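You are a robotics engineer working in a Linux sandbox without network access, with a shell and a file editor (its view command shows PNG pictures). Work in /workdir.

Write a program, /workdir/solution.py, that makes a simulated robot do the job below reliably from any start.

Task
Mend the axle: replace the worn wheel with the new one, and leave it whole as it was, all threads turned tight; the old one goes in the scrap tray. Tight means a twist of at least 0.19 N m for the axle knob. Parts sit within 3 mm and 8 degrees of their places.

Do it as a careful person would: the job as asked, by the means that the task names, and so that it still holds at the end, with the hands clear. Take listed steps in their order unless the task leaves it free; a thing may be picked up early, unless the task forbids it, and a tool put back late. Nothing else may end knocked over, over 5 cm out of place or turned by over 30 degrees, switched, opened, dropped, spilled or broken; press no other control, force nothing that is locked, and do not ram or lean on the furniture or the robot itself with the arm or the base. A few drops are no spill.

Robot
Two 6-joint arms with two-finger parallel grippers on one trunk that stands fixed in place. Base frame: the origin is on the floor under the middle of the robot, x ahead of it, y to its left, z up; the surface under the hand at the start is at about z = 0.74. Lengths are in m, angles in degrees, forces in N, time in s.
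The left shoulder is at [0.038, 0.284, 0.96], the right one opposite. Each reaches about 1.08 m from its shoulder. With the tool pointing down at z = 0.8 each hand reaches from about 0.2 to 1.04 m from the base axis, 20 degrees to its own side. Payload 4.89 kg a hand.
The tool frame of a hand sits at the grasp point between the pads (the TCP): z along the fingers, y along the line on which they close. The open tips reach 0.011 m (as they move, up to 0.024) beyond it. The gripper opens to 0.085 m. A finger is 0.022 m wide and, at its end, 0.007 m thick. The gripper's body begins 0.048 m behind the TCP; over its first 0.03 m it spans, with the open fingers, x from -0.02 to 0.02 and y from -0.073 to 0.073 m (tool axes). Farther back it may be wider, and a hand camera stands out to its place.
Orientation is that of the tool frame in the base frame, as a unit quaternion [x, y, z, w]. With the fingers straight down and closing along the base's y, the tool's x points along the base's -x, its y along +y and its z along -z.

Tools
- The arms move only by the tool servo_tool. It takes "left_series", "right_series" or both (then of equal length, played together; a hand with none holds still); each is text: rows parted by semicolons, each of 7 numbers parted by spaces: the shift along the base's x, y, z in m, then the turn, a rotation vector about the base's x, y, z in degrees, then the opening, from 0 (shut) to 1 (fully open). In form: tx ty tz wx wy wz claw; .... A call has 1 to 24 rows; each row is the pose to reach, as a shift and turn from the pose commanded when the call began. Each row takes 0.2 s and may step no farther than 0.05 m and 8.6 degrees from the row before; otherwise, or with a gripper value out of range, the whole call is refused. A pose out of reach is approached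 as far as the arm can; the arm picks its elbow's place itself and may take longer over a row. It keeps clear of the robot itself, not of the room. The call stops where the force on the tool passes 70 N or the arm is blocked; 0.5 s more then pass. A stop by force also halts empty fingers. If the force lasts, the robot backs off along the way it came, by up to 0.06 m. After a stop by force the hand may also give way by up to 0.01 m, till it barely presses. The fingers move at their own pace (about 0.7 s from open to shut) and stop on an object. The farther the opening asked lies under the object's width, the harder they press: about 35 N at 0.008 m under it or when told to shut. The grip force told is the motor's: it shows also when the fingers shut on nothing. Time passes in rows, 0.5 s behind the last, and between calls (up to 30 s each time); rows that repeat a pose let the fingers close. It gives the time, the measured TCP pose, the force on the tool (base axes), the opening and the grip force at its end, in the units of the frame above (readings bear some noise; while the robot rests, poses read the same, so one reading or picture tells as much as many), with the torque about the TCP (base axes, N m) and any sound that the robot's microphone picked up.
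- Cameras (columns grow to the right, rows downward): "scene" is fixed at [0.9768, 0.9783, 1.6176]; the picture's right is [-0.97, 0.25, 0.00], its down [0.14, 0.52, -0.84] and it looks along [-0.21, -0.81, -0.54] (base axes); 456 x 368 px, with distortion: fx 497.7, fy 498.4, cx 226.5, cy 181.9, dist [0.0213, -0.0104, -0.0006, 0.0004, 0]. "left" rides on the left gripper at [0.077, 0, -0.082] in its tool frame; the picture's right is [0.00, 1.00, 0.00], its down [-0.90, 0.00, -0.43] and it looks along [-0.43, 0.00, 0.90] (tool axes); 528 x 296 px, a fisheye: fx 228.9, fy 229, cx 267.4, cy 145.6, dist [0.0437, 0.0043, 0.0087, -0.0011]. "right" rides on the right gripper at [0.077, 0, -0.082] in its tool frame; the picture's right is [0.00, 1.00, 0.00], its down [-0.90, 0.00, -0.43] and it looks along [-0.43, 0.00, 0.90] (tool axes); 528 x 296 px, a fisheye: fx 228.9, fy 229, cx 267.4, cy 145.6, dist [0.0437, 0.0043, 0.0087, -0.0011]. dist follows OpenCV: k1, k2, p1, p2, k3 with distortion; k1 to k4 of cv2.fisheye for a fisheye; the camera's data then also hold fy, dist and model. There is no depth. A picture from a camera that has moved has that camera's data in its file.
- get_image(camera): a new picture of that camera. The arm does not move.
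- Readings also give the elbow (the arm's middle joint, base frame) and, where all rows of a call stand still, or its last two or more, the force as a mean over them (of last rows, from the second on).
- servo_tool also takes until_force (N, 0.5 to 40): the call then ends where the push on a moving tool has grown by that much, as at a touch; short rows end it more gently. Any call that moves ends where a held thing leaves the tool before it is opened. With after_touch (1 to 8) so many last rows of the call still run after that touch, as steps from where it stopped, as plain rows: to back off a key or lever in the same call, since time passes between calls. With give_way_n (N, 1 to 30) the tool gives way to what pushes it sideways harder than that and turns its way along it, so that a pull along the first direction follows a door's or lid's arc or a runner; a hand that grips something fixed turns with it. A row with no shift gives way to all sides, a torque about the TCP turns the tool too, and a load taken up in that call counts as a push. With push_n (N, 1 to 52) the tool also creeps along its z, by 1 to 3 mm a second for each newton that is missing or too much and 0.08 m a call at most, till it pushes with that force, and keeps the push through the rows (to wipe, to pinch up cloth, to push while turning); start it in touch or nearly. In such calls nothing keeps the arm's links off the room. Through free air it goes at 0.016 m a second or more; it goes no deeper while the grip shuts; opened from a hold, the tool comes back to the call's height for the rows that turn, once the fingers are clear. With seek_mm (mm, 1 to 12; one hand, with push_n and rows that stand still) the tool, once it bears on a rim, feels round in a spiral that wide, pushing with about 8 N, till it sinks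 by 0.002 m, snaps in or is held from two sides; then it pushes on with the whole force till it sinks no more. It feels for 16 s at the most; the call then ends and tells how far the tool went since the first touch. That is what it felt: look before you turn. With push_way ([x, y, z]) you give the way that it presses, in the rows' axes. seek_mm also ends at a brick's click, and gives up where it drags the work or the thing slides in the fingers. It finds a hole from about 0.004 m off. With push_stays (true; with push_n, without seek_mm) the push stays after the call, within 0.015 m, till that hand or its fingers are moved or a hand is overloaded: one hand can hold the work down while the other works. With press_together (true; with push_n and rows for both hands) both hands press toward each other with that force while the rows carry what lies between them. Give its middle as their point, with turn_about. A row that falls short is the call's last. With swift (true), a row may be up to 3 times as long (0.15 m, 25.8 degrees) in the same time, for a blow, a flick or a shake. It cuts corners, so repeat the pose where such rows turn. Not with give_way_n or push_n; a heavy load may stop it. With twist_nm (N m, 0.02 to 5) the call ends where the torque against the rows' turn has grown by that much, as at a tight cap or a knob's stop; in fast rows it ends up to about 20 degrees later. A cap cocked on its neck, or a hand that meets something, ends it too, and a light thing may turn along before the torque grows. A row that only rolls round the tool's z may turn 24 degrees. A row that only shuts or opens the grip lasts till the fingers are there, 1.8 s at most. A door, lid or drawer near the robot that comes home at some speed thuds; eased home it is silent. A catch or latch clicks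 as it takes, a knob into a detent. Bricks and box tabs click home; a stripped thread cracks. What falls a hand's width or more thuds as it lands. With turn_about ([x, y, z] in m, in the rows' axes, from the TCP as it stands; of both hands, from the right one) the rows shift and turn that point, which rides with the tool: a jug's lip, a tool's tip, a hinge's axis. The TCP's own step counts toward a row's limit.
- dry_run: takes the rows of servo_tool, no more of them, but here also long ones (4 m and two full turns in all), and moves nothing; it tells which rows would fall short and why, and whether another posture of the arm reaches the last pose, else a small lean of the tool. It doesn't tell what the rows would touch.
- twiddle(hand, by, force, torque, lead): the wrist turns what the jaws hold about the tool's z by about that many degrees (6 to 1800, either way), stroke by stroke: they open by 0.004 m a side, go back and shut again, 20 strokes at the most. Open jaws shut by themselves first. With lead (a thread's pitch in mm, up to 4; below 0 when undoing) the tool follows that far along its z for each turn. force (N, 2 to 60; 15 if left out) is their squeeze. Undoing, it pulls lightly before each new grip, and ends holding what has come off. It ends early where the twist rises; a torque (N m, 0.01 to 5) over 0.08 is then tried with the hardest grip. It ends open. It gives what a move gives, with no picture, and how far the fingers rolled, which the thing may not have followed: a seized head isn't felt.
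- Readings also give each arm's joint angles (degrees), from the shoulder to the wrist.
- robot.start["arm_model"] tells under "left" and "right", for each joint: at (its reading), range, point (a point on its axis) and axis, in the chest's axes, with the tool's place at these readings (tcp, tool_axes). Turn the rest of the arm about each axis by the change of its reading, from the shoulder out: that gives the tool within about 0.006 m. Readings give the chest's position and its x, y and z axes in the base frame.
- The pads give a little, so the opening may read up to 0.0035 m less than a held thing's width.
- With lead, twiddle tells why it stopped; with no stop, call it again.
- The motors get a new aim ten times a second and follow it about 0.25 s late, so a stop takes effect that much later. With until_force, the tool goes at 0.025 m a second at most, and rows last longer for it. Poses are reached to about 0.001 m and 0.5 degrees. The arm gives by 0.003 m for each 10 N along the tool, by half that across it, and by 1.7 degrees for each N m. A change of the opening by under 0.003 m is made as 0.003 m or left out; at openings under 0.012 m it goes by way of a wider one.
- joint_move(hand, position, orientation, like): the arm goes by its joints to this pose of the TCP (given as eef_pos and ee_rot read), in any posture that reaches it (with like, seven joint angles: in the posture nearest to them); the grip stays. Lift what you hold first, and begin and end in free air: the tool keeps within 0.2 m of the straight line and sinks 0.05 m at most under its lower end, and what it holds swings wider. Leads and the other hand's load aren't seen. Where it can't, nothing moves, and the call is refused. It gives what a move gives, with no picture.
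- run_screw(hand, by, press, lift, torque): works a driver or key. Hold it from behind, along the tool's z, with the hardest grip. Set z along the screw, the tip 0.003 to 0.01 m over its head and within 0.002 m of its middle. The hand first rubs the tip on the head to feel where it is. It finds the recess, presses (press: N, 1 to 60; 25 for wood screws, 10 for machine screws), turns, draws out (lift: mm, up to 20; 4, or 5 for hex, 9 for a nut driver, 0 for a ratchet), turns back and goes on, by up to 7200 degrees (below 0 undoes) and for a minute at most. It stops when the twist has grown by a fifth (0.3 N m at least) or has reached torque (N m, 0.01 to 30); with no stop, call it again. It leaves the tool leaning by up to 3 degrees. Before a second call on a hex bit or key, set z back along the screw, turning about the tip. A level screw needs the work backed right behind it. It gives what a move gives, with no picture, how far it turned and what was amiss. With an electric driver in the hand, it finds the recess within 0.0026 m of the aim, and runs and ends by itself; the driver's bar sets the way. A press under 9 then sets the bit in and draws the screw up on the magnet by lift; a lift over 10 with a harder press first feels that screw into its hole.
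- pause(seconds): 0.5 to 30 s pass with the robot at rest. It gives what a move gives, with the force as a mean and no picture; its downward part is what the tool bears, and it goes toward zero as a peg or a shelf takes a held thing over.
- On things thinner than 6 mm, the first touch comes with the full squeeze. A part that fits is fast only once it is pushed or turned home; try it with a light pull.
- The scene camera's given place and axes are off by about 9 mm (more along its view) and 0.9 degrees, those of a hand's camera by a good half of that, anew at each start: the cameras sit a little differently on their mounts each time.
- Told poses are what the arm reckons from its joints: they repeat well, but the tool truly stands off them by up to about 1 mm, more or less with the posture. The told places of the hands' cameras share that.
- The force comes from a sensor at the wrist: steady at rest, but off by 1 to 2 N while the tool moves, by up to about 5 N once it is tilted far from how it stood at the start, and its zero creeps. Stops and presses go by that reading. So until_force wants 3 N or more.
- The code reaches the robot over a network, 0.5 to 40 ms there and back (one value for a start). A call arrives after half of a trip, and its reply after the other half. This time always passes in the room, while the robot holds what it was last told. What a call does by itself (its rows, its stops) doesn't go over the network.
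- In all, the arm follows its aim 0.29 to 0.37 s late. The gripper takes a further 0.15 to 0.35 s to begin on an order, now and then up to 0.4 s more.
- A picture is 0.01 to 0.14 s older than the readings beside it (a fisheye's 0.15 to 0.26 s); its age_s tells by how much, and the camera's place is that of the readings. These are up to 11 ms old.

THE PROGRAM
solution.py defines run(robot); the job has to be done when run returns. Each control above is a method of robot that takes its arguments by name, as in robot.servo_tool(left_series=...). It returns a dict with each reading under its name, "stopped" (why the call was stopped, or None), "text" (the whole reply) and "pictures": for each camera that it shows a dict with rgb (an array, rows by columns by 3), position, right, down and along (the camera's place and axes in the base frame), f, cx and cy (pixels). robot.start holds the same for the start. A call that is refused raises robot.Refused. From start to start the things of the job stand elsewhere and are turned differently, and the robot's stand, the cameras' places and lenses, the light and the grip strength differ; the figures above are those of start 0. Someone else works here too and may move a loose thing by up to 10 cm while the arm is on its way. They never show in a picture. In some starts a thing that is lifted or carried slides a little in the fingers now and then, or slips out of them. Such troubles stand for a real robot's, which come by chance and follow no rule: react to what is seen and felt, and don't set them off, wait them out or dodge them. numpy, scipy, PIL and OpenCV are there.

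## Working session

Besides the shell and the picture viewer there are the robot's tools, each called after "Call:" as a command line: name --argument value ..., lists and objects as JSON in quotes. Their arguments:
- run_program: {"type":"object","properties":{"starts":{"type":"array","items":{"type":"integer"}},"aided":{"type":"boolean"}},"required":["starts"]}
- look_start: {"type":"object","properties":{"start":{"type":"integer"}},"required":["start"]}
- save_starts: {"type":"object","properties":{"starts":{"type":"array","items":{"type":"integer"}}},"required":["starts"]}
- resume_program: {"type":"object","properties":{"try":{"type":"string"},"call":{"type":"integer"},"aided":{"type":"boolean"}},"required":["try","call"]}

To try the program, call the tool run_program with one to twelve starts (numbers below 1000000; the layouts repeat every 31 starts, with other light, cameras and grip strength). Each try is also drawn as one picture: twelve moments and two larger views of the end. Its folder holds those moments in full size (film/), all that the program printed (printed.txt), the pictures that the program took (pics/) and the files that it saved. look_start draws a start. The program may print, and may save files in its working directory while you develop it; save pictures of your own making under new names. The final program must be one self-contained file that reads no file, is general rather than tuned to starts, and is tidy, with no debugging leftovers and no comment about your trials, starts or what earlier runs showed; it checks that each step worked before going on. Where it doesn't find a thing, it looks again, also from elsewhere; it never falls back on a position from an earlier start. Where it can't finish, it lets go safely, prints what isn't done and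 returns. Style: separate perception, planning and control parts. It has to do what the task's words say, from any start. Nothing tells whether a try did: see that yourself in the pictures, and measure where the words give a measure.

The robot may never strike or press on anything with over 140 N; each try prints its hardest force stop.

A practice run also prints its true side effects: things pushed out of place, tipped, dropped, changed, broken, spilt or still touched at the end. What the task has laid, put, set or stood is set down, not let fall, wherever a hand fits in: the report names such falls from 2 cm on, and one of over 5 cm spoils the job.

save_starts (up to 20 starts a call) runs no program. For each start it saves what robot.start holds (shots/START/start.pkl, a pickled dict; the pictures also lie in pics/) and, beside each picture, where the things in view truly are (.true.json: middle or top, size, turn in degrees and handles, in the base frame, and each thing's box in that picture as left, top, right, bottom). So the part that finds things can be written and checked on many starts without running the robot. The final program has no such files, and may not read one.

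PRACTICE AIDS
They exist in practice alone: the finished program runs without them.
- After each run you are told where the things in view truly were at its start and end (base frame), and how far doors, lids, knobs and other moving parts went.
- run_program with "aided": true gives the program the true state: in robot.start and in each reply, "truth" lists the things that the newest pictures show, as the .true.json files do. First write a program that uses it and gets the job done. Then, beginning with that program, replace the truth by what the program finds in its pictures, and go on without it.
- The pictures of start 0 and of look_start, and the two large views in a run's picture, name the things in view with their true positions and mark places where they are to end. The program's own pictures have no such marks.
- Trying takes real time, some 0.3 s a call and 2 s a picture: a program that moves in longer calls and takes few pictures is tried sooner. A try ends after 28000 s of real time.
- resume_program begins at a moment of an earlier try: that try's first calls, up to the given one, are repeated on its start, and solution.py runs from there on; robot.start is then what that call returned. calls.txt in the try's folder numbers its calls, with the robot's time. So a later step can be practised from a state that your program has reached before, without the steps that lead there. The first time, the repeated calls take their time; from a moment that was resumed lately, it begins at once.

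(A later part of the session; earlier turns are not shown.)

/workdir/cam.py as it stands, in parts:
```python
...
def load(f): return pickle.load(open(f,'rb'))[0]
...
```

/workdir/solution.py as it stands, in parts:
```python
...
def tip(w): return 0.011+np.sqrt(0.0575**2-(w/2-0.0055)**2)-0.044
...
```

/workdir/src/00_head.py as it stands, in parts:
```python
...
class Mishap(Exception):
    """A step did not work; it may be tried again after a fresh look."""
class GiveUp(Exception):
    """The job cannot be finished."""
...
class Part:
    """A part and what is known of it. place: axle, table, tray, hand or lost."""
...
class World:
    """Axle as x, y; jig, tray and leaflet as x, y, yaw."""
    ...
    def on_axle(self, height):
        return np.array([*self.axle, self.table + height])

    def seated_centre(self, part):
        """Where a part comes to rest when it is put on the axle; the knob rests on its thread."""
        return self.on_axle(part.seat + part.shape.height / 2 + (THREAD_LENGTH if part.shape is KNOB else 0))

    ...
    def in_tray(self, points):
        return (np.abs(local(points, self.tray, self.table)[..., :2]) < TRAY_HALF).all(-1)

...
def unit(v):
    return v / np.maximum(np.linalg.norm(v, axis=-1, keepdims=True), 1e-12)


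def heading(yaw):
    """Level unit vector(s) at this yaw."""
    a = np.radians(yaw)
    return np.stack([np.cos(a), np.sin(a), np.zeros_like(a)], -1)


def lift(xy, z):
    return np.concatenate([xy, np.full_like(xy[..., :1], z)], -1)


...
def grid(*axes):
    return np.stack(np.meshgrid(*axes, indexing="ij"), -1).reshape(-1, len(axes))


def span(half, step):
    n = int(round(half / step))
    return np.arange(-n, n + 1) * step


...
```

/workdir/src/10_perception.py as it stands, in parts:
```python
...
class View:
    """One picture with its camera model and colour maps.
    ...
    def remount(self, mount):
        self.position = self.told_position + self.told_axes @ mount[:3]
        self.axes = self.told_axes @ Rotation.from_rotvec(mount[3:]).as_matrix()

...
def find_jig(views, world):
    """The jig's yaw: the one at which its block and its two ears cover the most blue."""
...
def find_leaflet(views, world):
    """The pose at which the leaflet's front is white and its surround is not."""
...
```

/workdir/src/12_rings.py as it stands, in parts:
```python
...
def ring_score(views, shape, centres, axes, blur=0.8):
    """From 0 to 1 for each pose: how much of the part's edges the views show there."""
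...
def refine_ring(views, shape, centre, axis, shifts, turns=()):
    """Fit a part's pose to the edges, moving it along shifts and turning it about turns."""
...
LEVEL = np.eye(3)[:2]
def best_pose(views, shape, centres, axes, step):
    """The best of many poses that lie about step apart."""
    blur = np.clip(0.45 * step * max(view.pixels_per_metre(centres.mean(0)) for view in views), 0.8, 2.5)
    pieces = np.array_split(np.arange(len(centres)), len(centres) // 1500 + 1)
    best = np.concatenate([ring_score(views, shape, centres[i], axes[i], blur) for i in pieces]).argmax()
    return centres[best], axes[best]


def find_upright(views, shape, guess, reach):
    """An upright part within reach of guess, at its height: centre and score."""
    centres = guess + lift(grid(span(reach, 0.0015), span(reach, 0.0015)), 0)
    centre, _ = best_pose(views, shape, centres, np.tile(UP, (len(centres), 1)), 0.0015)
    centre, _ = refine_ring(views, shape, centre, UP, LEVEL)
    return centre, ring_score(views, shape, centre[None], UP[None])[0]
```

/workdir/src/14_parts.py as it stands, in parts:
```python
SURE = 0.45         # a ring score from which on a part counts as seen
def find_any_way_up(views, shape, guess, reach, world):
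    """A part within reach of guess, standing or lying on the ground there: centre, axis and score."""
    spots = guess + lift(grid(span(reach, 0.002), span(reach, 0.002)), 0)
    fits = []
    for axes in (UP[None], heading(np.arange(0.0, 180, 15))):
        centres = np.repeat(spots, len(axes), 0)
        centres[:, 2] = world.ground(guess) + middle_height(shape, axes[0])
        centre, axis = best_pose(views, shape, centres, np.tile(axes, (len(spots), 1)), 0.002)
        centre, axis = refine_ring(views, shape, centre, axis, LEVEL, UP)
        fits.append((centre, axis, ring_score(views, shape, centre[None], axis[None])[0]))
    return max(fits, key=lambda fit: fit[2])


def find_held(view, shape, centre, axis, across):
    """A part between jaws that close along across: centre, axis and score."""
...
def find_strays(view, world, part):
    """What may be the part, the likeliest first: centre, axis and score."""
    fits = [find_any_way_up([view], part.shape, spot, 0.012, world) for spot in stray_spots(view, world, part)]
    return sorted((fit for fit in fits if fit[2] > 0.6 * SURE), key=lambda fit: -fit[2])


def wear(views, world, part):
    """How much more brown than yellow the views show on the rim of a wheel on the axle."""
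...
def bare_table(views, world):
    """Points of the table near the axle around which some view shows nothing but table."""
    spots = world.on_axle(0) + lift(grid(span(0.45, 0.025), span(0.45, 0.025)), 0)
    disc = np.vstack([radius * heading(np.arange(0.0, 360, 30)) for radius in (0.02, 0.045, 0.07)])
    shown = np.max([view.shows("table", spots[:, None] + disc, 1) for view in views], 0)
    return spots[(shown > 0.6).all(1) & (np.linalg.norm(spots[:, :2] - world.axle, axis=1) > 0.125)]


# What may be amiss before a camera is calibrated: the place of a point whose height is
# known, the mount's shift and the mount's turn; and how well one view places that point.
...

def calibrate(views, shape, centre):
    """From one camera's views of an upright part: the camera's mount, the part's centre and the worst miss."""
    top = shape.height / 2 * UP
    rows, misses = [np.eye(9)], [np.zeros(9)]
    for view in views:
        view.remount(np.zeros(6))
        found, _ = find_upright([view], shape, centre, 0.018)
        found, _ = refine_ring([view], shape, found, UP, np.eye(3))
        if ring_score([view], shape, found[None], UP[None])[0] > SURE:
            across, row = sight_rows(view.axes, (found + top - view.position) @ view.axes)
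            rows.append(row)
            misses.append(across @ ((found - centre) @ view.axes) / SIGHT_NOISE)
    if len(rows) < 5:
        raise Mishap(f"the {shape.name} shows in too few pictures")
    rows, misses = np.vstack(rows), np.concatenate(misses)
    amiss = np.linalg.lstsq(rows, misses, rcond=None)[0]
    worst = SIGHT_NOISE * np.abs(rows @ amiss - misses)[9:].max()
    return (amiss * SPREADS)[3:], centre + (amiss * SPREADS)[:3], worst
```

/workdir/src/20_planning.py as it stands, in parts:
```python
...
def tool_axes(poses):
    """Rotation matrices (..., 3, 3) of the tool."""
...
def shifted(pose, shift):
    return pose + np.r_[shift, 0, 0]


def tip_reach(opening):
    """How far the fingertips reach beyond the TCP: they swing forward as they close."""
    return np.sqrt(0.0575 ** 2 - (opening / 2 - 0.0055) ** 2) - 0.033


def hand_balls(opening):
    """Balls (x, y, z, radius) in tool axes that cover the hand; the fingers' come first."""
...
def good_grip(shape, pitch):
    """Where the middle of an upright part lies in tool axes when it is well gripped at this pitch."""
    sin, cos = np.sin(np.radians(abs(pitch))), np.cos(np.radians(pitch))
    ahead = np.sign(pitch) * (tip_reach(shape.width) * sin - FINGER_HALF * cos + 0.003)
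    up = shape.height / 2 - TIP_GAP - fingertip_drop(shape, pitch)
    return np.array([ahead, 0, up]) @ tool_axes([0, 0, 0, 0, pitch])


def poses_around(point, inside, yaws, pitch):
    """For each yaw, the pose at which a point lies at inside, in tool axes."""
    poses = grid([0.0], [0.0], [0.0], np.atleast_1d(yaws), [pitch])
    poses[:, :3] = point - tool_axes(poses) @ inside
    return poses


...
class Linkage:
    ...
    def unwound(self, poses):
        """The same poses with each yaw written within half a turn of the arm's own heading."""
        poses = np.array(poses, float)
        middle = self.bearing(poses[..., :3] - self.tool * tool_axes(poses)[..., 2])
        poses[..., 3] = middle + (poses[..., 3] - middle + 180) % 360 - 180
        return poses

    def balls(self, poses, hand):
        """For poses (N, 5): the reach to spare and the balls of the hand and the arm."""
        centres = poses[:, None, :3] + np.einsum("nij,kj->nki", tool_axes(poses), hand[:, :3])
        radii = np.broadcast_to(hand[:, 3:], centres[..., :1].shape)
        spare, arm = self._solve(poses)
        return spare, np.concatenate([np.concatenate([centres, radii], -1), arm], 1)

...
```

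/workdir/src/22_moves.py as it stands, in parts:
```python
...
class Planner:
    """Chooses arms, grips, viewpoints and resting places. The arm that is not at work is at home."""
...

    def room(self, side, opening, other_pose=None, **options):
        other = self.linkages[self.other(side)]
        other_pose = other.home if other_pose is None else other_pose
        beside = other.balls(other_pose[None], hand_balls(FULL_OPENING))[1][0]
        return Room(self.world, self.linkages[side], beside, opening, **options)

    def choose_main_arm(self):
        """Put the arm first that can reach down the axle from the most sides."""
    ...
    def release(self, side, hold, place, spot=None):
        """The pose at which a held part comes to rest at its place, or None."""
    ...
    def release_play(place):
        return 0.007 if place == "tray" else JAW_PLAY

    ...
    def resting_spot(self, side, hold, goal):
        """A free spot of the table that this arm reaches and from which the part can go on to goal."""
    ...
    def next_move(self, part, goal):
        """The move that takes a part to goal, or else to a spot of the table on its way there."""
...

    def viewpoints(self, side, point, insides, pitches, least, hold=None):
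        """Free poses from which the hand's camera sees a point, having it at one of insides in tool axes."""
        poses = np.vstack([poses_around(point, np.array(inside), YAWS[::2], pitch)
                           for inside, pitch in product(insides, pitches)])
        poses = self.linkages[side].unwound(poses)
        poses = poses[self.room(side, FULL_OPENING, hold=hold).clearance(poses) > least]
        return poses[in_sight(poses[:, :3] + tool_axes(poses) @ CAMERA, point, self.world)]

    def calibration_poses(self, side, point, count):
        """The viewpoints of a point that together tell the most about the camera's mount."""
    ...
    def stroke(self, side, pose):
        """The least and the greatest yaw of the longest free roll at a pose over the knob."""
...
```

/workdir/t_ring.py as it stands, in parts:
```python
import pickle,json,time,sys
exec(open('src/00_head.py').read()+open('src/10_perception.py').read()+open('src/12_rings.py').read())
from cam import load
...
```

```bash
cd /workdir && python3 - <<'E'
s=open('src/12_rings.py').read()
a=s.index('def find_upright')
s=s[:a]+'''def score_at(views, shape, centre, axis):
    return ring_score(views, shape, centre[None], axis[None])[0]


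def find_near(views, shape, guess, axis, reach):
    """A part within reach of guess, at its height and with about this axis: centre, axis and score."""
    centres = guess + lift(grid(span(reach, 0.0015), span(reach, 0.0015)), 0)
    centre, _ = best_pose(views, shape, centres, np.tile(axis, (len(centres), 1)), 0.0015)
    centre, axis = refine_ring(views, shape, centre, axis, LEVEL, UP)
    return centre, axis, score_at(views, shape, centre, axis)


'''
open('src/12_rings.py','w').write(s)
s=open('src/14_parts.py').read()
s=s.replace("ring_score(views, shape, centre[None], axis[None])[0]","score_at(views, shape, centre, axis)")
s=s.replace('''def calibrate(views, shape, centre):
    """From one camera's views of an upright part: the camera's mount, the part's centre and the worst miss."""
    top = shape.height / 2 * UP
''','''def calibrate(views, part):
    """From one camera's views of a part: the camera's mount, the part's centre and the worst miss."""
    shape, centre = part.shape, part.centre
    top = shape.height / 2 * UP
''')
s=s.replace('''        found, _ = find_upright([view], shape, centre, 0.018)
        found, _ = refine_ring([view], shape, found, UP, np.eye(3))
        if ring_score([view], shape, found[None], UP[None])[0] > SURE:''','''        found, axis, _ = find_near([view], shape, centre, part.axis, 0.021)
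        found, axis = refine_ring([view], shape, found, axis, np.eye(3))
        if score_at([view], shape, found, axis) > SURE:''')
open('src/14_parts.py','w').write(s)
s=open('src/22_moves.py').read()
s=s.replace('''    def room(self, side, opening, other_pose=None, **options):
        other = self.linkages[self.other(side)]
        other_pose = other.home if other_pose is None else other_pose
        beside = other.balls(other_pose[None], hand_balls(FULL_OPENING))[1][0]''','''    def room(self, side, opening, **options):
        other = self.linkages[self.other(side)]
        beside = other.balls(other.home[None], hand_balls(FULL_OPENING))[1][0]''')
s=s.replace("pitches, least, hold=None):","pitches, least):").replace("self.room(side, FULL_OPENING, hold=hold)","self.room(side, FULL_OPENING)")
open('src/22_moves.py','w').write(s)
E
cat > src/30_control.py <<'E'
# ======================================================================================
# Control
# ======================================================================================

SQUEEZE = 0.012     # how far under a part's width the jaws are told to close
TOUCH = 4.0
GUARD = 6.0
JAM = 15.0


class Arm:
    """One arm: its readings and its simple motions."""

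    def __init__(self, robot, side, linkage):
        self.robot, self.side, self.linkage = robot, side, linkage
        self.mount = None
        self.hold = None
        self._read(robot.start)
        self.opening = self.width

    def _read(self, reply):
        self.rotation = Rotation.from_quat(reply[f"{self.side}_ee_rot"])
        _, y, z = self.rotation.as_matrix().T
        yaw = np.degrees(np.arctan2(-y[0], y[1]))
        pitch = np.degrees(np.arctan2(z @ heading(yaw), -z[2]))
        self.pose = self.linkage.unwound([*reply[f"{self.side}_eef_pos"], yaw, pitch])
        self.width = reply[f"{self.side}_width"]
        self.twist = reply[f"{self.side}_wrist_torque"][2]
        self.stopped = reply["stopped"]

    def _play(self, rows, **options):
        """Run rows of shift and turn; False if the robot stopped short."""
        claw = np.clip(self.opening / FULL_OPENING, 0, 1)
        series = "; ".join(" ".join(f"{value:.5f}" for value in (*row, claw)) for row in rows)
        self._read(self.robot.servo_tool(**{f"{self.side}_series": series}, **options))
        return not self.stopped

    def move(self, goal, step=0.04, **options):
        """Go straight to a pose; False if the robot stopped short."""
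        for _ in range(8):
            change = goal - self.pose
            count = int(max(np.linalg.norm(change[:3]) / step, np.hypot(*change[3:]) / 7.5)) + 1
            poses = self.pose + np.outer(np.arange(1, min(count, 22) + 1) / count, change)
            turns = (Rotation.from_matrix(tool_axes(poses)) * self.rotation.inv()).as_rotvec(degrees=True)
            if not self._play(np.c_[poses[:, :3] - self.pose[:3], turns], **options):
                return False
            if count <= 22:
                break
        return np.linalg.norm(goal[:3] - self.pose[:3]) < 0.006

    def rise(self, height, force=JAM):
        """Go straight up; False if something holds the hand back."""
        steps = np.linspace(0, height, min(int(height / 0.005), 20) + 2)[1:]
        return self._play(np.outer(steps, [0, 0, 1, 0, 0, 0]), until_force=force)

    def feel(self, depth, beyond=0.008, force=TOUCH):
        """Go straight down, gently near depth, until something is touched; False if nothing is."""
        near = max(depth - 0.008, 0)
        steps = np.r_[np.linspace(0, near, min(int(near / 0.005), 10) + 2), np.linspace(near, max(depth, 0) + beyond, 10)]
        return not self._play(np.outer(np.unique(steps)[1:], [0, 0, -1, 0, 0, 0]), until_force=force)

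    def seek(self):
        """Press a held ring down lightly and feel round until it slips over what it bears on."""
        self._play(np.zeros((3, 6)), push_n=6, seek_mm=5, push_way=[0, 0, -1])

    def roll(self, angle, rate=23.0, **options):
        """Turn about the vertical through the TCP; False if the robot stopped short."""
        steps = np.linspace(0, angle, int(abs(angle) / rate) + 2)
        for first in range(0, len(steps) - 1, 24):
            if not self._play(np.outer(steps[first + 1:first + 25] - steps[first], [0, 0, 0, 0, 0, 1]), **options):
                return False
        return True

    def open(self, opening):
        self.opening, self.hold = opening, None
        self._play(np.zeros((1, 6)))

    def grip(self, shape):
        self.open(shape.width - SQUEEZE)
        if not self.holds(shape):
            raise Mishap(f"the jaws read {1000 * self.width:.0f} mm where the {shape.name} should be")

    def holds(self, shape):
        return self.opening < shape.width and abs(self.width - shape.width) < 0.004

    def look(self):
        """A view from the hand's camera, taken at rest."""
        self._read(self.robot.pause(seconds=0.5))
        fingers = self.linkage.balls(self.pose[None], hand_balls(self.width))[1][0, :FINGER_BALLS]
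        return View(self.robot.get_image(camera=self.side)["pictures"][self.side], self.mount, fingers)


E
cat > src/32_skills.py <<'E'
TIGHT = 0.32        # the twist that the knob is turned to, in N m
CLOSE_UP = ((0.02, 0, 0.09), (0.06, 0, 0.15))
OVERVIEW = ((0.08, 0, 0.2), (0.12, 0, 0.28))


class Worker:
    """Looks and handles parts with one arm at a time; raises Mishap where a step does not work."""

    def __init__(self, robot, world, planner):
        self.robot, self.world, self.planner = robot, world, planner
        self.arms = {side: Arm(robot, side, linkage) for side, linkage in planner.linkages.items()}
        self.arm = self.arms["left"]

    # ---- getting about

    def travel(self, goal, opening=None):
        arm = self.arm
        room = self.planner.room(arm.side, max(arm.width, opening or 0), hold=arm.hold)
        route = room.route(arm.pose, arm.linkage.unwound(goal))
        if route is None:
            raise Mishap("there is no free way for the arm")
        arm.opening = arm.opening if opening is None else opening
        for pose in route:
            if not arm.move(pose):
                raise Mishap(f"the arm stopped on its way: {arm.stopped}")

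    def use(self, side):
        """Go on with this arm, once the other one is at home."""
        if side != self.arm.side:
            self.go_home()
            self.arm = self.arms[side]

    def go_home(self):
        if np.abs((self.arm.pose - self.arm.linkage.home) * [1, 1, 1, 0.001, 0.001]).max() > 0.01:
            self.travel(self.arm.linkage.home)

    def get_clear(self):
        """Lift the hand straight out of whatever it is among, letting go of what does not come along."""
        arm, world = self.arm, self.world
        over_axle = np.linalg.norm(arm.pose[:2] - world.axle) < 0.06
        clear = world.table + (AXLE_TIP + 0.065 if over_axle else 0.09)
        for _ in range(3):
            if arm.pose[2] > clear - 0.01 or arm.rise(clear - arm.pose[2]):
                return
            arm.open(arm.width + 0.01)

    # ---- looking

    def scene(self):
        return View(self.robot.get_image(camera="scene")["pictures"]["scene"])

    def look_at(self, point, insides, unlike=None):
        """A view of a point from a pose near the present one, or from another side than unlike; or None."""
        for side in self.arm.side, self.planner.other(self.arm.side):
            poses = self.planner.viewpoints(side, point, insides, (0, 30), 0.025)
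            if len(poses):
                self.use(side)
                cost = np.linalg.norm((poses - self.arm.pose) * [1, 1, 1, 0.0005, 0.002], axis=1)
                cost += np.linalg.norm(poses[:, :3] - point, axis=1)
                if unlike is not None:
                    sights = unit(poses[:, :3] + tool_axes(poses) @ CAMERA - point)
                    cost += 2 * sights @ unit(unlike.position - point)
                self.travel(poses[cost.argmin()], FULL_OPENING)
                return self.arm.look()
        return None

    def lookouts(self, near):
        """Views of the table, taken one by one, from around a point and then from ever farther off."""
        points = lift(grid(np.linspace(0.4, 1.0, 4), np.linspace(-0.36, 0.36, 4)), self.world.table + 0.1)
        points = [lift(near[:2], self.world.table + 0.1), *sorted(points, key=lambda p: np.linalg.norm(p - near))]
        for number, point in enumerate(points):
            view = None
            for _ in range(2 if number < 3 else 1):
                view = self.look_at(point, OVERVIEW, unlike=view)
                if view is not None:
                    yield view
            if number == 0:
                yield self.scene()

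    def calibrate(self, part):
        """Find the true mount of the hand's camera, and the part's place, from views on all sides of it."""
        arm, views = self.arm, []
        poses = self.planner.calibration_poses(arm.side, part.centre + part.shape.height / 2 * UP, 6)
        for pose in poses[::1 if arm.pose[3] < np.mean(poses, 0)[3] else -1]:
            self.travel(pose, FULL_OPENING)
            views.append(arm.look())
        mount, centre, miss = calibrate(views, part)
        note("calibrated", arm.side, mount * 1000, centre, miss * 1000)
        if miss > 0.002:
            raise Mishap(f"the views of the {part.shape.name} do not agree")
        arm.mount, part.centre = mount, centre
        for view in views:
            view.remount(mount)
        return views

    def inspect(self, part, guess):
        """Look closely for a loose part at guess, and note how it lies if it is there."""
        world, shape = self.world, part.shape
        first = self.look_at(guess, CLOSE_UP)
        if first is None:
            return False
        centre, axis, score = find_any_way_up([first], shape, guess, 0.024, world)
        note("inspect", guess, centre, axis, score)
        if score < 0.7 * SURE:
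            return False
        views = [first, self.look_at(centre, CLOSE_UP, unlike=first)]
        if self.arm.mount is None:
            views = views[1:]
        centre, axis, score = find_any_way_up(views, shape, centre, 0.012, world)
        free = refine_ring(views, shape, centre, axis, np.eye(3), np.eye(3))
        note("inspect", centre, axis, score, free, score_at(views, shape, *free))
        if len(views) > 1 and score_at(views, shape, *free) > score + 0.1:
            centre, axis, score = *free, score_at(views, shape, *free)
        if score < SURE:
            return False
        part.centre, part.axis, part.place = centre, axis, "tray" if world.in_tray(centre) else "table"
        return True

    def is_seated(self, part, view):
        centre = self.world.seated_centre(part)
        found, _, score = find_near([view], part.shape, centre, UP, 0.0015)
        note("seated?", part.shape.name, (found - centre) * 1000, score)
        return score > SURE and np.linalg.norm(found - centre) < 0.004

    def search(self, part, on_axle):
        """Find a part that is not where it was thought to be; on_axle says that it may be on its seat."""
        if on_axle:
            self.use(self.planner.sides[0])
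            view = self.look_at(self.world.on_axle(AXLE_TIP), CLOSE_UP[:1])
            if view is not None and self.is_seated(part, view):
                part.centre, part.axis, part.place = self.world.seated_centre(part), UP, "axle"
                return
        tried = []
        for view in self.lookouts(part.centre):
            for centre, _, score in find_strays(view, self.world, part)[:2]:
                note("stray", centre, score)
                if all(np.linalg.norm(centre - spot) > 0.02 for spot in tried):
                    tried.append(centre)
                    if self.inspect(part, centre):
                        return
        raise GiveUp(f"the {part.shape.name} is nowhere to be seen")

    # ---- handling

    def take(self, move):
        """Grip a part and lift it clear of its place."""
        part, planner = move.hold.part, self.planner
        self.use(move.side)
        arm, shape = self.arm, part.shape
        rise = planner.rise(part.place, part.centre, shape)
        self.travel(shifted(move.pose, rise * UP), shape.width + JAW_PLAY)
        if part.place != "axle":
            centre, axis, score = find_near([arm.look()], shape, part.centre, part.axis, 0.012)
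            note("confirm", shape.name, centre, (centre - part.centre) * 1000, score)
            if score < SURE:
                raise Mishap(f"the {shape.name} is not where it was")
            part.centre, part.axis = centre, axis
            move = planner.grip(arm.side, part, move.hold.pitch, -0.004, move.pose[3:4])
            if move is None:
                raise Mishap(f"there is no room to grip the {shape.name}")
        arm.move(shifted(move.pose, rise * UP))
        if not arm.move(move.pose, step=0.007, until_force=GUARD):
            raise Mishap(f"the hand met something on its way to the {shape.name}: {arm.stopped}")
        arm.grip(shape)
        arm.hold = replace(move.hold, middle=(part.centre - arm.pose[:3]) @ tool_axes(arm.pose) * [1, 0, 1])
        part.place = "hand"
        self.check_hold(arm.look(), False)
        if not arm.rise(rise) or not arm.holds(shape):
            raise Mishap(f"the {shape.name} did not come up: {arm.stopped}")

    def check_hold(self, view, update=True):
        """See how the held part now lies in the jaws."""
        arm, hold = self.arm, self.arm.hold
        shape, axes = hold.part.shape, tool_axes(arm.pose)
        if not arm.holds(shape):
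            raise Mishap(f"the {shape.name} has left the jaws")
        centre, axis, score = find_held(view, shape, hold.centre(arm.pose), hold.axis(arm.pose), axes[:, 1])
        lean = np.degrees(np.arctan2(axis @ heading(arm.pose[3]), axis[2]))
        note("held", shape.name, (centre - hold.centre(arm.pose)) @ np.c_[heading(arm.pose[3]), UP] * 1000,
             arm.pose[4] + lean - hold.pitch, score)

    def hover(self, place, spot):
        """Bring the held part over its place; gives the pose at which it will come to rest."""
        arm = self.arm
        pose = self.planner.release(arm.side, arm.hold, place, spot)
        if pose is None:
            raise Mishap(f"there is no room to put the {arm.hold.part.shape.name} down")
        self.travel(shifted(pose, self.planner.rise(place, arm.hold.centre(pose), arm.hold.part.shape) * UP))
        return pose

    def put(self, place, spot=None):
        """Set the held part down on the axle, in the tray or at a spot of the table."""
        arm, part = self.arm, self.arm.hold.part
        self.hover(place, spot)
        view = arm.look()
        self.check_hold(view)
        if place == "tray":
            self.find_tray(view)
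        pose = self.hover(place, spot)
        above = arm.pose[2]
        if place == "axle":
            self.thread_on(pose)
        elif not arm.feel(arm.pose[2] - pose[2]) or abs(arm.pose[2] - pose[2]) > 0.007 or not arm.holds(part.shape):
            raise Mishap(f"the {part.shape.name} did not come to rest where it should: {arm.stopped}")
        note("put", part.shape.name, place, (arm.pose - pose)[:3] * 1000)
        part.centre, part.axis, part.place = lift(arm.hold.centre(arm.pose)[:2], arm.hold.centre(pose)[2]), UP, place
        arm.open(part.shape.width + self.planner.release_play(place))
        if not arm.rise(above - arm.pose[2]):
            raise Mishap(f"the hand caught on something as it left the {part.shape.name}")
        if place == "axle":
            part.centre = self.world.seated_centre(part)
            self.is_seated(part, arm.look())

    def find_tray(self, view):
        tray = find_tray([view], self.world)
        note("tray", self.world.tray, tray)
        if tray is None:
            raise Mishap("the tray is not where it was")
        self.world.tray = tray

    def thread_on(self, pose):
        """Bring the held part down over the axle's tip and on to its seat, where the hand is at pose."""
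        arm, shape = self.arm, self.arm.hold.part.shape
        over_tip = arm.hold.centre(arm.pose)[2] - shape.height / 2 - self.world.on_axle(AXLE_TIP)[2]
        arm.move(np.r_[pose[:2], arm.pose[2] - over_tip + 0.005, pose[3:]], step=0.005, until_force=TOUCH)
        for _ in range(3):
            arm.seek()
            note("seek", (arm.pose - pose)[:3] * 1000, arm.stopped)
            if arm.holds(shape) and arm.pose[2] > pose[2] + 0.0025:
                arm.feel(arm.pose[2] - pose[2], force=GUARD)
            if not arm.holds(shape):
                raise Mishap(f"the {shape.name} has left the jaws")
            if abs(arm.pose[2] - pose[2]) < 0.0025:
                return
        raise Mishap(f"the {shape.name} does not go down to its seat")

    # ---- the knob

    def knob_top(self):
        """The height of the knob's top, felt with the shut fingers."""
        arm = self.arm
        poses = poses_around(self.world.on_axle(KNOB_TOP), tip_reach(0) * UP, arm.pose[3], 0)
        self.travel(shifted(poses[0], 0.035 * UP), 0.0)
        arm.open(0.0)
        if not arm.feel(0.035, beyond=0.015):
            raise Mishap("the knob is not to be felt")
        top = arm.pose[2] - tip_reach(0)
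        note("knob top", top)
        arm.rise(0.045)
        return top

    def grip_knob(self, knob, start):
        """Grip the knob at the start (0) or the end (1) of the longest free roll; gives that roll's angle."""
        arm = self.arm
        pose = poses_around(knob.centre, good_grip(KNOB, 0), arm.pose[3], 0)[0]
        ends = self.planner.stroke(arm.side, pose)
        if np.linalg.norm(arm.pose[:3] - pose[:3]) < 0.01:
            arm.open(KNOB.width + JAW_PLAY)
            arm.roll(ends[start] - arm.pose[3])
        else:
            self.travel(np.r_[pose[:3] + HOVER * UP, ends[start], 0], KNOB.width + JAW_PLAY)
        if not arm.move(np.r_[pose[:3], ends[start], 0], step=0.007, until_force=GUARD):
            raise Mishap(f"the hand met something on its way to the knob: {arm.stopped}")
        arm.grip(KNOB)
        return ends[1] - ends[0]

    def unscrew(self, knob):
        """Turn the knob off its thread and leave it lying on the axle's tip."""
        arm, free = self.arm, self.world.seated_centre(knob)[2]
        turned = 0
        while turned < 2 * 360 * THREAD_LENGTH / THREAD_LEAD:
            angle = self.grip_knob(knob, 0)
            if not arm.roll(angle):
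                raise Mishap(f"the knob does not turn: {arm.stopped}")
            turned += angle
            knob.centre[2] = min(knob.centre[2] + THREAD_LEAD * angle / 360, free)
            note("unscrew", turned, arm.pose, arm.twist, arm.width)
            if knob.centre[2] >= free and arm.rise(0.004, GUARD):
                arm.feel(0.004)
                arm.open(KNOB.width + JAW_PLAY)
                return self.get_clear()
        raise Mishap("the knob does not come off its thread")

    def screw_down(self, knob):
        """Turn the knob down its thread until it begins to bear."""
        arm, home = self.arm, self.world.seated_centre(knob)[2] - THREAD_LENGTH
        turned = 0
        while turned < 2 * 360 * THREAD_LENGTH / THREAD_LEAD:
            angle = self.grip_knob(knob, 1)
            end = knob.centre[2] - THREAD_LEAD * angle / 360
            yaw = arm.pose[3]
            done = not arm.roll(-angle, 23.0 if end > home + 0.001 else 8.0, push_n=5, twist_nm=0.12)
            turned += yaw - arm.pose[3]
            knob.centre[2] = max(knob.centre[2] - THREAD_LEAD * (yaw - arm.pose[3]) / 360, home)
            note("screw", turned, arm.pose, arm.twist, arm.stopped)
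            if done and knob.centre[2] < home + 0.002:
                return
        raise Mishap("the knob does not take the thread")

    def tighten(self, knob):
        """Turn the knob on in small steps until the wrist reads the twist wanted."""
        arm = self.arm
        self.grip_knob(knob, 1)
        arm.open(KNOB.width + JAW_PLAY)
        slack = arm.twist
        arm.grip(KNOB)
        for _ in range(20):
            arm.roll(-np.clip((TIGHT - (arm.twist - slack)) / 0.04, 2, 4), 2.0)
            note("tighten", arm.pose[3], arm.twist, slack)
            if arm.twist - slack >= TIGHT:
                arm.open(KNOB.width + JAW_PLAY)
                return self.get_clear()
        raise Mishap("the knob does not get tight")


E
cat > src/40_task.py <<'E'
# ======================================================================================
# The task
# ======================================================================================

ATTEMPTS = 10


class Job:
    """The steps of the job in their order, each tried again where it does not work."""

    def __init__(self, robot):
        self.robot, self.world = robot, World()
        self.planner = Planner(self.world, robot.start)
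        self.worker = Worker(robot, self.world, self.planner)
        self.views = [View(picture) for picture in robot.start["pictures"].values()]
        self.knob = self.worn = self.new = None

    def steps(self):
        return (("finding the axle", self.find_axle), ("measuring the axle", self.measure_axle),
                ("finding the wheels and the tray", self.find_things), ("undoing the knob", self.undo_knob),
                ("taking the axle apart", self.take_apart), ("scrapping the worn wheel", self.scrap),
                ("putting the axle together", self.put_together), ("tightening the knob", self.do_up_knob),
                ("the last check", self.check))

    def find_axle(self):
        """Place the axle and the leaflet roughly, looking from high over the table until both show."""
        world, arms = self.world, self.worker.arms.values()
        for arm in arms:
            arm.move(arm.linkage.home)
        for arm, x, yaw in ((None, 0, 0), *product(arms, (0.55, 0.75), (0, 150))):
            if arm is not None:
                home = arm.linkage.home
                arm.move(np.array([x, 0.3 * home[1], home[2] + 0.03, -yaw * np.sign(home[1]), 0]))
                self.views.append(arm.look())
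                arm.move(home)
            world.axle = find_axle(self.views, world.table)
            world.leaflet = None if world.axle is None else find_leaflet(self.views, world)
            if world.leaflet is not None:
                break
        if world.axle is None:
            raise GiveUp("the axle is nowhere to be seen")
        world.jig, world.tray = find_jig(self.views, world), find_tray(self.views, world)
        world.parts = [Part(shape, seat, "axle", world.on_axle(seat + shape.height / 2)) for shape, seat in STACK]
        self.knob = world.parts[-1]
        self.planner.choose_main_arm()
        self.worker.use(self.planner.sides[0])

    def place_axle(self, xy):
        self.world.axle = xy.copy()
        for part in self.world.parts:
            part.centre = self.world.on_axle(part.seat + part.shape.height / 2)

    def measure_axle(self):
        """Feel the height of the knob, then calibrate the camera on it and so place the axle exactly."""
        world, worker, knob = self.world, self.worker, self.knob
        first = worker.look_at(knob.centre, OVERVIEW)
        views = [first, worker.look_at(knob.centre, OVERVIEW, unlike=first)]
        fits = [find_near([view], KNOB, knob.centre, UP, 0.045) for view in views]
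        note("knob", fits)
        if min(fit[2] for fit in fits) < 0.7 * SURE:
            raise Mishap("the knob does not show from above")
        self.place_axle(np.mean([fit[0][:2] for fit in fits], 0))
        world.table = worker.knob_top() - KNOB_TOP
        self.place_axle(world.axle)
        views += worker.calibrate(knob)
        self.place_axle(knob.centre[:2])
        for view in views:
            view.remount(worker.arm.mount)
        self.views += views

    def find_things(self):
        """Map the table from the views so far, looking from elsewhere for what they do not show."""
        world, views = self.world, self.views
        if world.leaflet is not None:
            leaflet = find_leaflet(views, world)
            world.leaflet = world.leaflet if leaflet is None else leaflet
        world.jig = find_jig(views[-8:], world)
        lookouts = self.worker.lookouts(world.on_axle(0))
        while (tray := find_tray(views, world)) is None:
            views.append(next(lookouts, None))
            if views[-1] is None:
                raise GiveUp("the tray is nowhere to be seen")
        world.tray = tray
        self.planner.spots = bare_table(views, world)
        wears = {part: wear(views[-8:], world, part) for part in world.parts if part.shape is WHEEL}
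        self.worn = max(wears, key=wears.get)
        self.worn.shape = WORN_WHEEL
        self.new = Part(WHEEL, self.worn.seat, "lost", world.on_axle(0))
        sightings = [fit for view in views[-8:-6] + views[:3] for fit in find_strays(view, world, self.new)]
        note("things", world.leaflet, world.tray, world.jig, list(wears.values()), sightings)
        world.parts.append(self.new)
        for centre, axis, score in sightings:
            if score > SURE:
                self.new.centre, self.new.axis, self.new.place = centre, axis, "table"
                return
        self.worker.search(self.new, on_axle=False)

    def undo_knob(self):
        self.worker.use(self.planner.sides[0])
        self.worker.unscrew(self.knob)

    def over_worn(self):
        return [part for part in self.world.parts if part.seat > self.worn.seat]

    def take_apart(self):
        for part in self.over_worn()[::-1]:
            self.bring(part, "table")

    def scrap(self):
        self.bring(self.worn, "tray")

    def put_together(self):
        for part in self.new, *self.over_worn():
            self.bring(part, "axle")

    def do_up_knob(self):
        self.worker.screw_down(self.knob)
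        self.worker.tighten(self.knob)
        if abs(self.worker.knob_top() - self.world.on_axle(KNOB_TOP)[2]) > 0.002:
            raise Mishap("the knob is not as far down as it was")

    def check(self):
        self.worker.go_home()

    def bring(self, part, goal):
        """Set a part down on the axle, in the tray or on the table, by way of the table where need be."""
        worker, near_axle = self.worker, False
        for _ in range(ATTEMPTS):
            try:
                if part.place == "lost":
                    worker.search(part, near_axle)
                if part.place == "hand":
                    spot = self.planner.resting_spot(worker.arm.side, worker.arm.hold, "axle" if goal == "table" else goal)
                    worker.put("table", spot)
                    continue
                move = self.planner.next_move(part, goal)
                note("move", part.shape.name, move.side, move.pose, move.hold.pitch, move.place, move.spot)
                if part.place != "axle" and worker.arms[move.side].mount is None:
                    worker.use(move.side)
                    worker.calibrate(part)
                    continue
                worker.take(move)
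                worker.put(move.place, move.spot)
                if part.place == goal:
                    return
            except Mishap as mishap:
                print(f"Trying again: {mishap}")
                arm = worker.arm
                near_axle = np.linalg.norm(arm.pose[:2] - self.world.axle) < 0.06
                if arm.hold is not None:
                    part.centre = arm.hold.centre(arm.pose)
                if arm.hold is None or not arm.holds(part.shape):
                    arm.open(max(arm.width, part.shape.width + 0.01))
                worker.get_clear()
                if arm.hold is None:
                    part.place = "lost"
        raise GiveUp(f"the {part.shape.name} could not be put in its place")

    def attempt(self, step):
        for _ in range(3):
            try:
                return step()
            except Mishap as mishap:
                print(f"Trying again: {mishap}")
                self.worker.arm.open(FULL_OPENING)
                self.worker.get_clear()
        raise GiveUp("it failed three times")


def run(robot):
    job = Job(robot)
    steps = job.steps()
    for number, (name, step) in enumerate(steps):
        try:
            note("STEP", name)
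            job.attempt(step)
        except GiveUp as reason:
            print(f"Stopped at {name}: {reason}. Not done: {', '.join(name for name, _ in steps[number:])}.")
            return
    print("The axle is mended and the worn wheel is in the scrap tray.")
E
cat > dev.py <<'E'


# ---- development wrapper: records replies, and replays those of an earlier try before a resume
import pickle as _pickle, os as _os, time as _time, traceback as _traceback
np.set_printoptions(precision=4, suppress=True, linewidth=200)
_T = [0.0, 0]
def _fmt(a):
    if isinstance(a, (float, np.floating)): return '%.4g' % a
    if isinstance(a, np.ndarray): return '[' + ' '.join('%.4g' % round(float(v), 4) for v in a.ravel()) + ']'
    if isinstance(a, (list, tuple)): return '(' + ', '.join(map(_fmt, a)) + ')'
    return str(a)[:150]
def note(*a): print('%4d %5.0f' % (_T[1], _T[0]), *map(_fmt, a), flush=True)
class _Recorder:
    def __init__(s, robot, old=None, upto=0):
        s.robot = robot; s.Refused = getattr(robot, 'Refused', ValueError); s.old = old; s.upto = upto
        s.start = old[0][2] if old else robot.start; s.log = [('start', {}, s.start)]
    def __getattr__(s, name):
        def call(**kw):
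            n = len(s.log)
            if n <= s.upto:
                assert s.old[n][0] == name, ('replay differs', n, name, s.old[n][:2])
                r = s.old[n][2]
            else:
                r = getattr(s.robot, name)(**kw)
            s.log.append((name, kw, r)); _T[0] = r.get('t', _T[0]); _T[1] = n
            return r
        return call
_run = run
def run(robot):
    old = _pickle.load(open(RESUME[0], 'rb')) if RESUME else None
    r = _Recorder(robot, old, RESUME[1] if RESUME else 0); t0 = _time.time()
    try: _run(r)
    except Exception: _traceback.print_exc(); print(_traceback.format_exc())
    finally:
        _pickle.dump(r.log, open('log.pkl', 'wb')); print('real %.0f s, sim %.0f s, calls %d' % (_time.time() - t0, _T[0], _T[1]))
E
cat > build.sh <<'E'
#!/bin/bash
# build.sh            dev build;  build.sh RUN CALL  dev build that replays RUN up to CALL;  build.sh final
cd /workdir
if [ "$1" = final ]; then python3 strip_notes.py; exit; fi
cat src/*.py dev.py > solution.py
if [ -n "$1" ]; then echo "RESUME = ('/workdir/runs/$1/log.pkl', $2)" >> solution.py; else echo "RESUME = None" >> solution.py; fi
E
./build.sh; python3 -m pyflakes solution.py 2>/dev/null | head; python3 -c "import solution"
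```

```text
(no output)
```

Call:
run_program --starts '[5]'

```text
start 5: the program ran to its end; ended at 674 s after 343 calls; force stops 0; side effects: none; picture: runs/012_start5/film.png
truly, at the start (base frame, m): wheel middle [0.6, 0.2, 0.789], turned -90.0 degrees; wheel middle [0.476, 0.061, 0.749], turned 3.0 degrees; long spacer middle [0.6, 0.2, 0.844], turned -90.0 degrees; wheel middle [0.6, 0.2, 0.867], turned -90.0 degrees; wheel middle [0.6, 0.2, 0.899], turned -90.0 degrees; axle knob middle [0.6, 0.2, 0.918], turned -90.0 degrees; worn wheel middle [0.6, 0.2, 0.821], turned -90.0 degrees; scrap tray top [0.623, -0.121, 0.744], turned -72.0 degrees; scrap tray middle [0.623, -0.121, 0.755], turned -72.0 degrees
truly, at the end (base frame, m): wheel middle [0.6, 0.2, 0.789], turned -90.0 degrees; short spacer middle [0.6, 0.2, 0.805], turned -90.0 degrees; wheel middle [0.599, 0.2, 0.821], turned 25.0 degrees; long spacer middle [0.6, 0.2, 0.844], turned -89.0 degrees; wheel middle [0.6, 0.201, 0.867], turned -89.0 degrees; short spacer middle [0.6, 0.2, 0.883], turned -88.0 degrees; wheel middle [0.599, 0.2, 0.899], turned -86.0 degrees; axle knob middle [0.6, 0.2, 0.918], turned -10.0 degrees; worn wheel middle [0.636, -0.122, 0.753], turned -112.0 degrees; scrap tray top [0.623, -0.121, 0.744], turned -72.0 degrees
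er left [0.6005 0.0503 0.7658 -22.5 0] 0 axle None
 231   440 confirm short spacer [0.6002 0.0503 0.7466] [-0.2321 0.0301 0] 0.8706
 236   446 held short spacer [16.16 -16.43] -29.4 0.9166
 241   453 held short spacer [1.429 -1.647] -2.764 0.7371
 244   470 seek [0.1184 -0.1766 -0.3965] stopped in row 3 (left hand): it sank and bears again, or is held from two sides; the commanded pose is now the measured one
 244   470 put short spacer axle [0.1184 -0.1766 -0.3965]
 248   477 seated? short spacer [-0.387 -0.5789 0] 0.8106
 248   477 move wheel left [0.5011 0.3254 0.7624 7.5 0] 0 axle None
 252   481 confirm wheel [0.5012 0.3251 0.7486] [0.0662 -0.2941 0] 0.9211
 257   487 held wheel [1.983 -2.244] -0.1339 0.8372
 262   494 held wheel [1.607 -2.317] 1.612 0.8263
 265   505 seek [-1.31 0.4877 -0.0983] stopped in row 3 (left hand): it sank and bears again, or is held from two sides; the commanded pose is now the measured one
 265   505 put wheel axle [-1.31 0.4877 -0.0983]
 269   511 seated? wheel [-0.8368 -0.2821 0] 0.7717
 269   511 move knob left [0.4757 0.2251 0.765 7.5 0] 0 axle None
 273   515 confirm knob [0.4753 0.2247 0.7481] [-0.3687 -0.3264 0] 0.9685
 278   521 held knob [5.042 -6.395] -0.9151 0.8293
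 283   528 held knob [6.062 -7.366] -1.334 0.7633
 286   548 seek [-0.2384 0.3124 -0.3003] stopped in row 3 (left hand): it sank and bears again, or is held from two sides; the commanded pose is now the measured one
 286   548 put knob axle [-0.2384 0.3124 -0.3003]
 290   552 seated? knob [-0.205 0.1162 0] 0.9777
 290   552 STEP tightening the knob
 294   565 screw 319.8 [0.601 0.2007 0.9417 -168.6 -0.1027] 0.03 None
 299   576 screw 639.6 [0.601 0.2006 0.9402 -168.5 -0.0115] 0.06 None
 304   588 screw 959.6 [0.6005 0.2007 0.9388 -168.8 -0.3422] 0.06 None
 309   599 screw 1280 [0.6009 0.2005 0.9376 -168.6 -0.2394] 0.03 None
 314   611 screw 1599 [0.6008 0.2005 0.9362 -169 -0.2612] 0.06 None
 319   624 screw 1920 [0.6003 0.2005 0.9351 -168.5 -0.2395] 0.05 None
 325   642 screw 2145 [0.5997 0.2009 0.934 -74.63 -0.2518] -0.18 stopped in row 7 (left hand): the torque grew by the amount asked; the commanded pose is now the measured one
 332   653 tighten 147.6 0.25 0.03
 333   654 tighten 145.1 0.29 0.03
 334   655 tighten 143.2 0.31 0.03
 335   656 tighten 141.3 0.35 0.03
 336   657 tighten 139.3 0.36 0.03
 341   667 knob top 0.9258
 342   669 STEP the last check
The axle is mended and the worn wheel is in the scrap tray.
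real 912 s, sim 674 s, calls 343
```

```bash
cd /workdir && cut -c1-260 runs/012_start5/printed.txt | head -90; ls runs/012_start5 | head; du -sh runs/012_start5
```

```text
   0     0 STEP finding the axle
   2     5 STEP measuring the axle
   8    17 knob (([0.5999 0.1991 0.9175], [0 0 1], 0.996), ([0.5984 0.2006 0.9175], [0 0 1], 0.9923))
  11    23 knob top 0.9256
  30    46 calibrated left [-1.369 3.453 -4.449 2.251 3.814 -1.702] [0.6004 0.2001 0.9169] 0.28
  30    46 STEP finding the wheels and the tray
  30    46 things [0.8444 0.1361 -96] [0.6235 -0.1185 -73] [0.6004 0.2001 0] (-1.461, 0.4515, -2.413, -2.668) (([0.4676 0.0631 0.7486], [0 0 1], 0.853), ([0.474 0.0666 0.7486], [0 0 1], 0.8337), ([0.4727 0.0629 0.7486], [0 0 1], 0.8134))
  30    46 STEP undoing the knob
  34    64 unscrew 320 [0.6003 0.2002 0.9358 151.6 0.1112] -0.03 0.0333
  39    75 unscrew 640 [0.5998 0.2006 0.937 151.2 -0.1394] -0.03 0.0337
  44    86 unscrew 960 [0.6004 0.2001 0.9377 151 -0.111] -0.04 0.034
  49    96 unscrew 1280 [0.6003 0.2003 0.9395 151 -0.3329] -0.04 0.0329
  54   107 unscrew 1600 [0.6002 0.2004 0.9407 151 -0.0823] -0.04 0.0337
  59   118 unscrew 1920 [0.6004 0.2002 0.9419 151 -0.1683] -0.02 0.034
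  64   129 unscrew 2240 [0.6006 0.2 0.9436 151.4 -0.0283] 0.01 0.0333
  68   136 STEP taking the axle apart
  68   136 move knob left [0.6004 0.2001 0.943 -7.5 0] 0 table [0.4754 0.2251 0.7396]
  74   146 held knob [5.074 -6.909] -2.218 0.7728
  79   153 held knob [5.667 -7.591] -2.931 0.8404
  81   158 put knob table [0.4105 -0.0039 -0.2017]
  83   161 move wheel left [0.6004 0.2001 0.9124 -7.5 0] 0 table [0.5004 0.3251 0.7396]
  90   171 held wheel [1.297 -2.611] 0.485 0.75
  95   179 held wheel [1.561 -1.789] -0.5257 0.8569
  97   183 put wheel table [0.7777 0.3654 0.1011]
  99   187 move short spacer left [0.6004 0.2001 0.9018 -7.5 0] 0 table [0.6004 0.0501 0.7396]
 106   198 held short spacer [11.76 -10.91] -30.81 0.8107
 111   206 held short spacer [2.025 -2.869] -1.38 0.8371
 113   210 put short spacer table [0.2235 0.1789 0.1]
 115   215 move wheel left [0.5945 0.2008 0.8829 -7.5 35] 35 table [0.6254 0.3501 0.7396]
 122   226 held wheel [5.643 -2.038] -0.6534 0.6496
 127   235 held wheel [5.616 -2.206] 0.3724 0.7264
 129   240 put wheel table [0.5428 -0.4789 0.1727]
 131   244 move long spacer left [0.5925 0.2011 0.8577 -7.5 35] 35 table [0.6754 0.0751 0.7396]
 138   256 held long spacer [8.716 -4.511] 13.92 0.7957
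 143   265 held long spacer [7.677 -2.967] 4.378 0.7707
 145   270 put long spacer table [-0.0216 0.5667 0.102]
 147   274 STEP scrapping the worn wheel
 147   274 move worn wheel left [0.5944 0.2009 0.837 -7.5 35] 35 tray None
 154   287 held worn wheel [6.58 -2.429] -0.8049 0.6865
 159   298 held worn wheel [6.72 -2.509] -0.5173 0.8118
 159   298 tray [0.6235 -0.1185 -73] [0.632 -0.11 19.5]
 161   304 put worn wheel tray [0.6896 -0.361 0.0004]
 163   309 STEP putting the axle together
 163   309 move wheel left [0.4625 0.066 0.7649 -30 35] 35 axle None
 166   312 confirm wheel [0.4772 0.0603 0.7486] [9.589 -2.751 0] 0.8173
 171   318 held wheel [4.102 -2.165] 0.4688 0.6849
 176   325 held wheel [4.686 -2.408] 0.2275 0.7296
 179   341 seek [0.5268 0.0534 35.78] None
 180   344 put wheel axle [0.7268 0.0534 0.084]
 184   353 seated? wheel [0.2656 -0.2978 0] 0.7841
 184   353 move long spacer left [0.6677 0.0736 0.7677 15 35] 35 axle None
 188   357 confirm long spacer [0.6757 0.075 0.7536] [0.3681 -0.7068 0] 0.7946
 193   363 held long spacer [9.679 -5.856] 14.14 0.7607
 198   370 held long spacer [7.814 -3.214] 5.048 0.7921
 201   386 seek [0.1181 -0.1087 17.41] None
 202   388 put long spacer axle [0.2181 -0.1087 0.1101]
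 206   396 seated? long spacer [0.0665 -0.6677 0] 0.6322
 206   396 move wheel left [0.6202 0.3511 0.7649 -15 35] 35 axle None
 210   401 confirm wheel [0.627 0.349 0.7486] [1.086 -0.6131 0] 0.8201
 215   407 held wheel [4.562 -2.136] -0.2008 0.6816
 220   414 held wheel [4.766 -2.021] 0.6124 0.7097
 223   428 seek [1.18 0.7201 -0.3137] stopped in row 3 (left hand): it sank and bears again, or is held from two sides; the commanded pose is now the measured one
 223   428 put wheel axle [1.18 0.7201 -0.3137]
 227   436 seated? wheel [0.7814 0.2462 0] 0.7669
 227   436 move short spacer left [0.6005 0.0503 0.7658 -22.5 0] 0 axle None
 231   440 confirm short spacer [0.6002 0.0503 0.7466] [-0.2321 0.0301 0] 0.8706
 236   446 held short spacer [16.16 -16.43] -29.4 0.9166
 241   453 held short spacer [1.429 -1.647] -2.764 0.7371
 244   470 seek [0.1184 -0.1766 -0.3965] stopped in row 3 (left hand): it sank and bears again, or is held from two sides; the commanded pose is now the measured one
 244   470 put short spacer axle [0.1184 -0.1766 -0.3965]
 248   477 seated? short spacer [-0.387 -0.5789 0] 0.8106
 248   477 move wheel left [0.5011 0.3254 0.7624 7.5 0] 0 axle None
 252   481 confirm wheel [0.5012 0.3251 0.7486] [0.0662 -0.2941 0] 0.9211
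 257   487 held wheel [1.983 -2.244] -0.1339 0.8372
 262   494 held wheel [1.607 -2.317] 1.612 0.8263
 265   505 seek [-1.31 0.4877 -0.0983] stopped in row 3 (left hand): it sank and bears again, or is held from two sides; the commanded pose is now the measured one
 265   505 put wheel axle [-1.31 0.4877 -0.0983]
 269   511 seated? wheel [-0.8368 -0.2821 0] 0.7717
 269   511 move knob left [0.4757 0.2251 0.765 7.5 0] 0 axle None
 273   515 confirm knob [0.4753 0.2247 0.7481] [-0.3687 -0.3264 0] 0.9685
 278   521 held knob [5.042 -6.395] -0.9151 0.8293
 283   528 held knob [6.062 -7.366] -1.334 0.7633
 286   548 seek [-0.2384 0.3124 -0.3003] stopped in row 3 (left hand): it sank and bears again, or is held from two sides; the commanded pose is now the measured one
 286   548 put knob axle [-0.2384 0.3124 -0.3003]
 290   552 seated? knob [-0.205 0.1162 0] 0.9777
 290   552 STEP tightening the knob
 294   565 screw 319.8 [0.601 0.2007 0.9417 -168.6 -0.1027] 0.03 None
 299   576 screw 639.6 [0.601 0.2006 0.9402 -168.5 -0.0115] 0.06 None
 304   588 screw 959.6 [0.6005 0.2007 0.9388 -168.8 -0.3422] 0.06 None
 309   599 screw 1280 [0.6009 0.2005 0.9376 -168.6 -0.2394] 0.03 None
calls.txt
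film
film.png
log.pkl
pics
printed.txt
solution.py
35M	runs/012_start5
```

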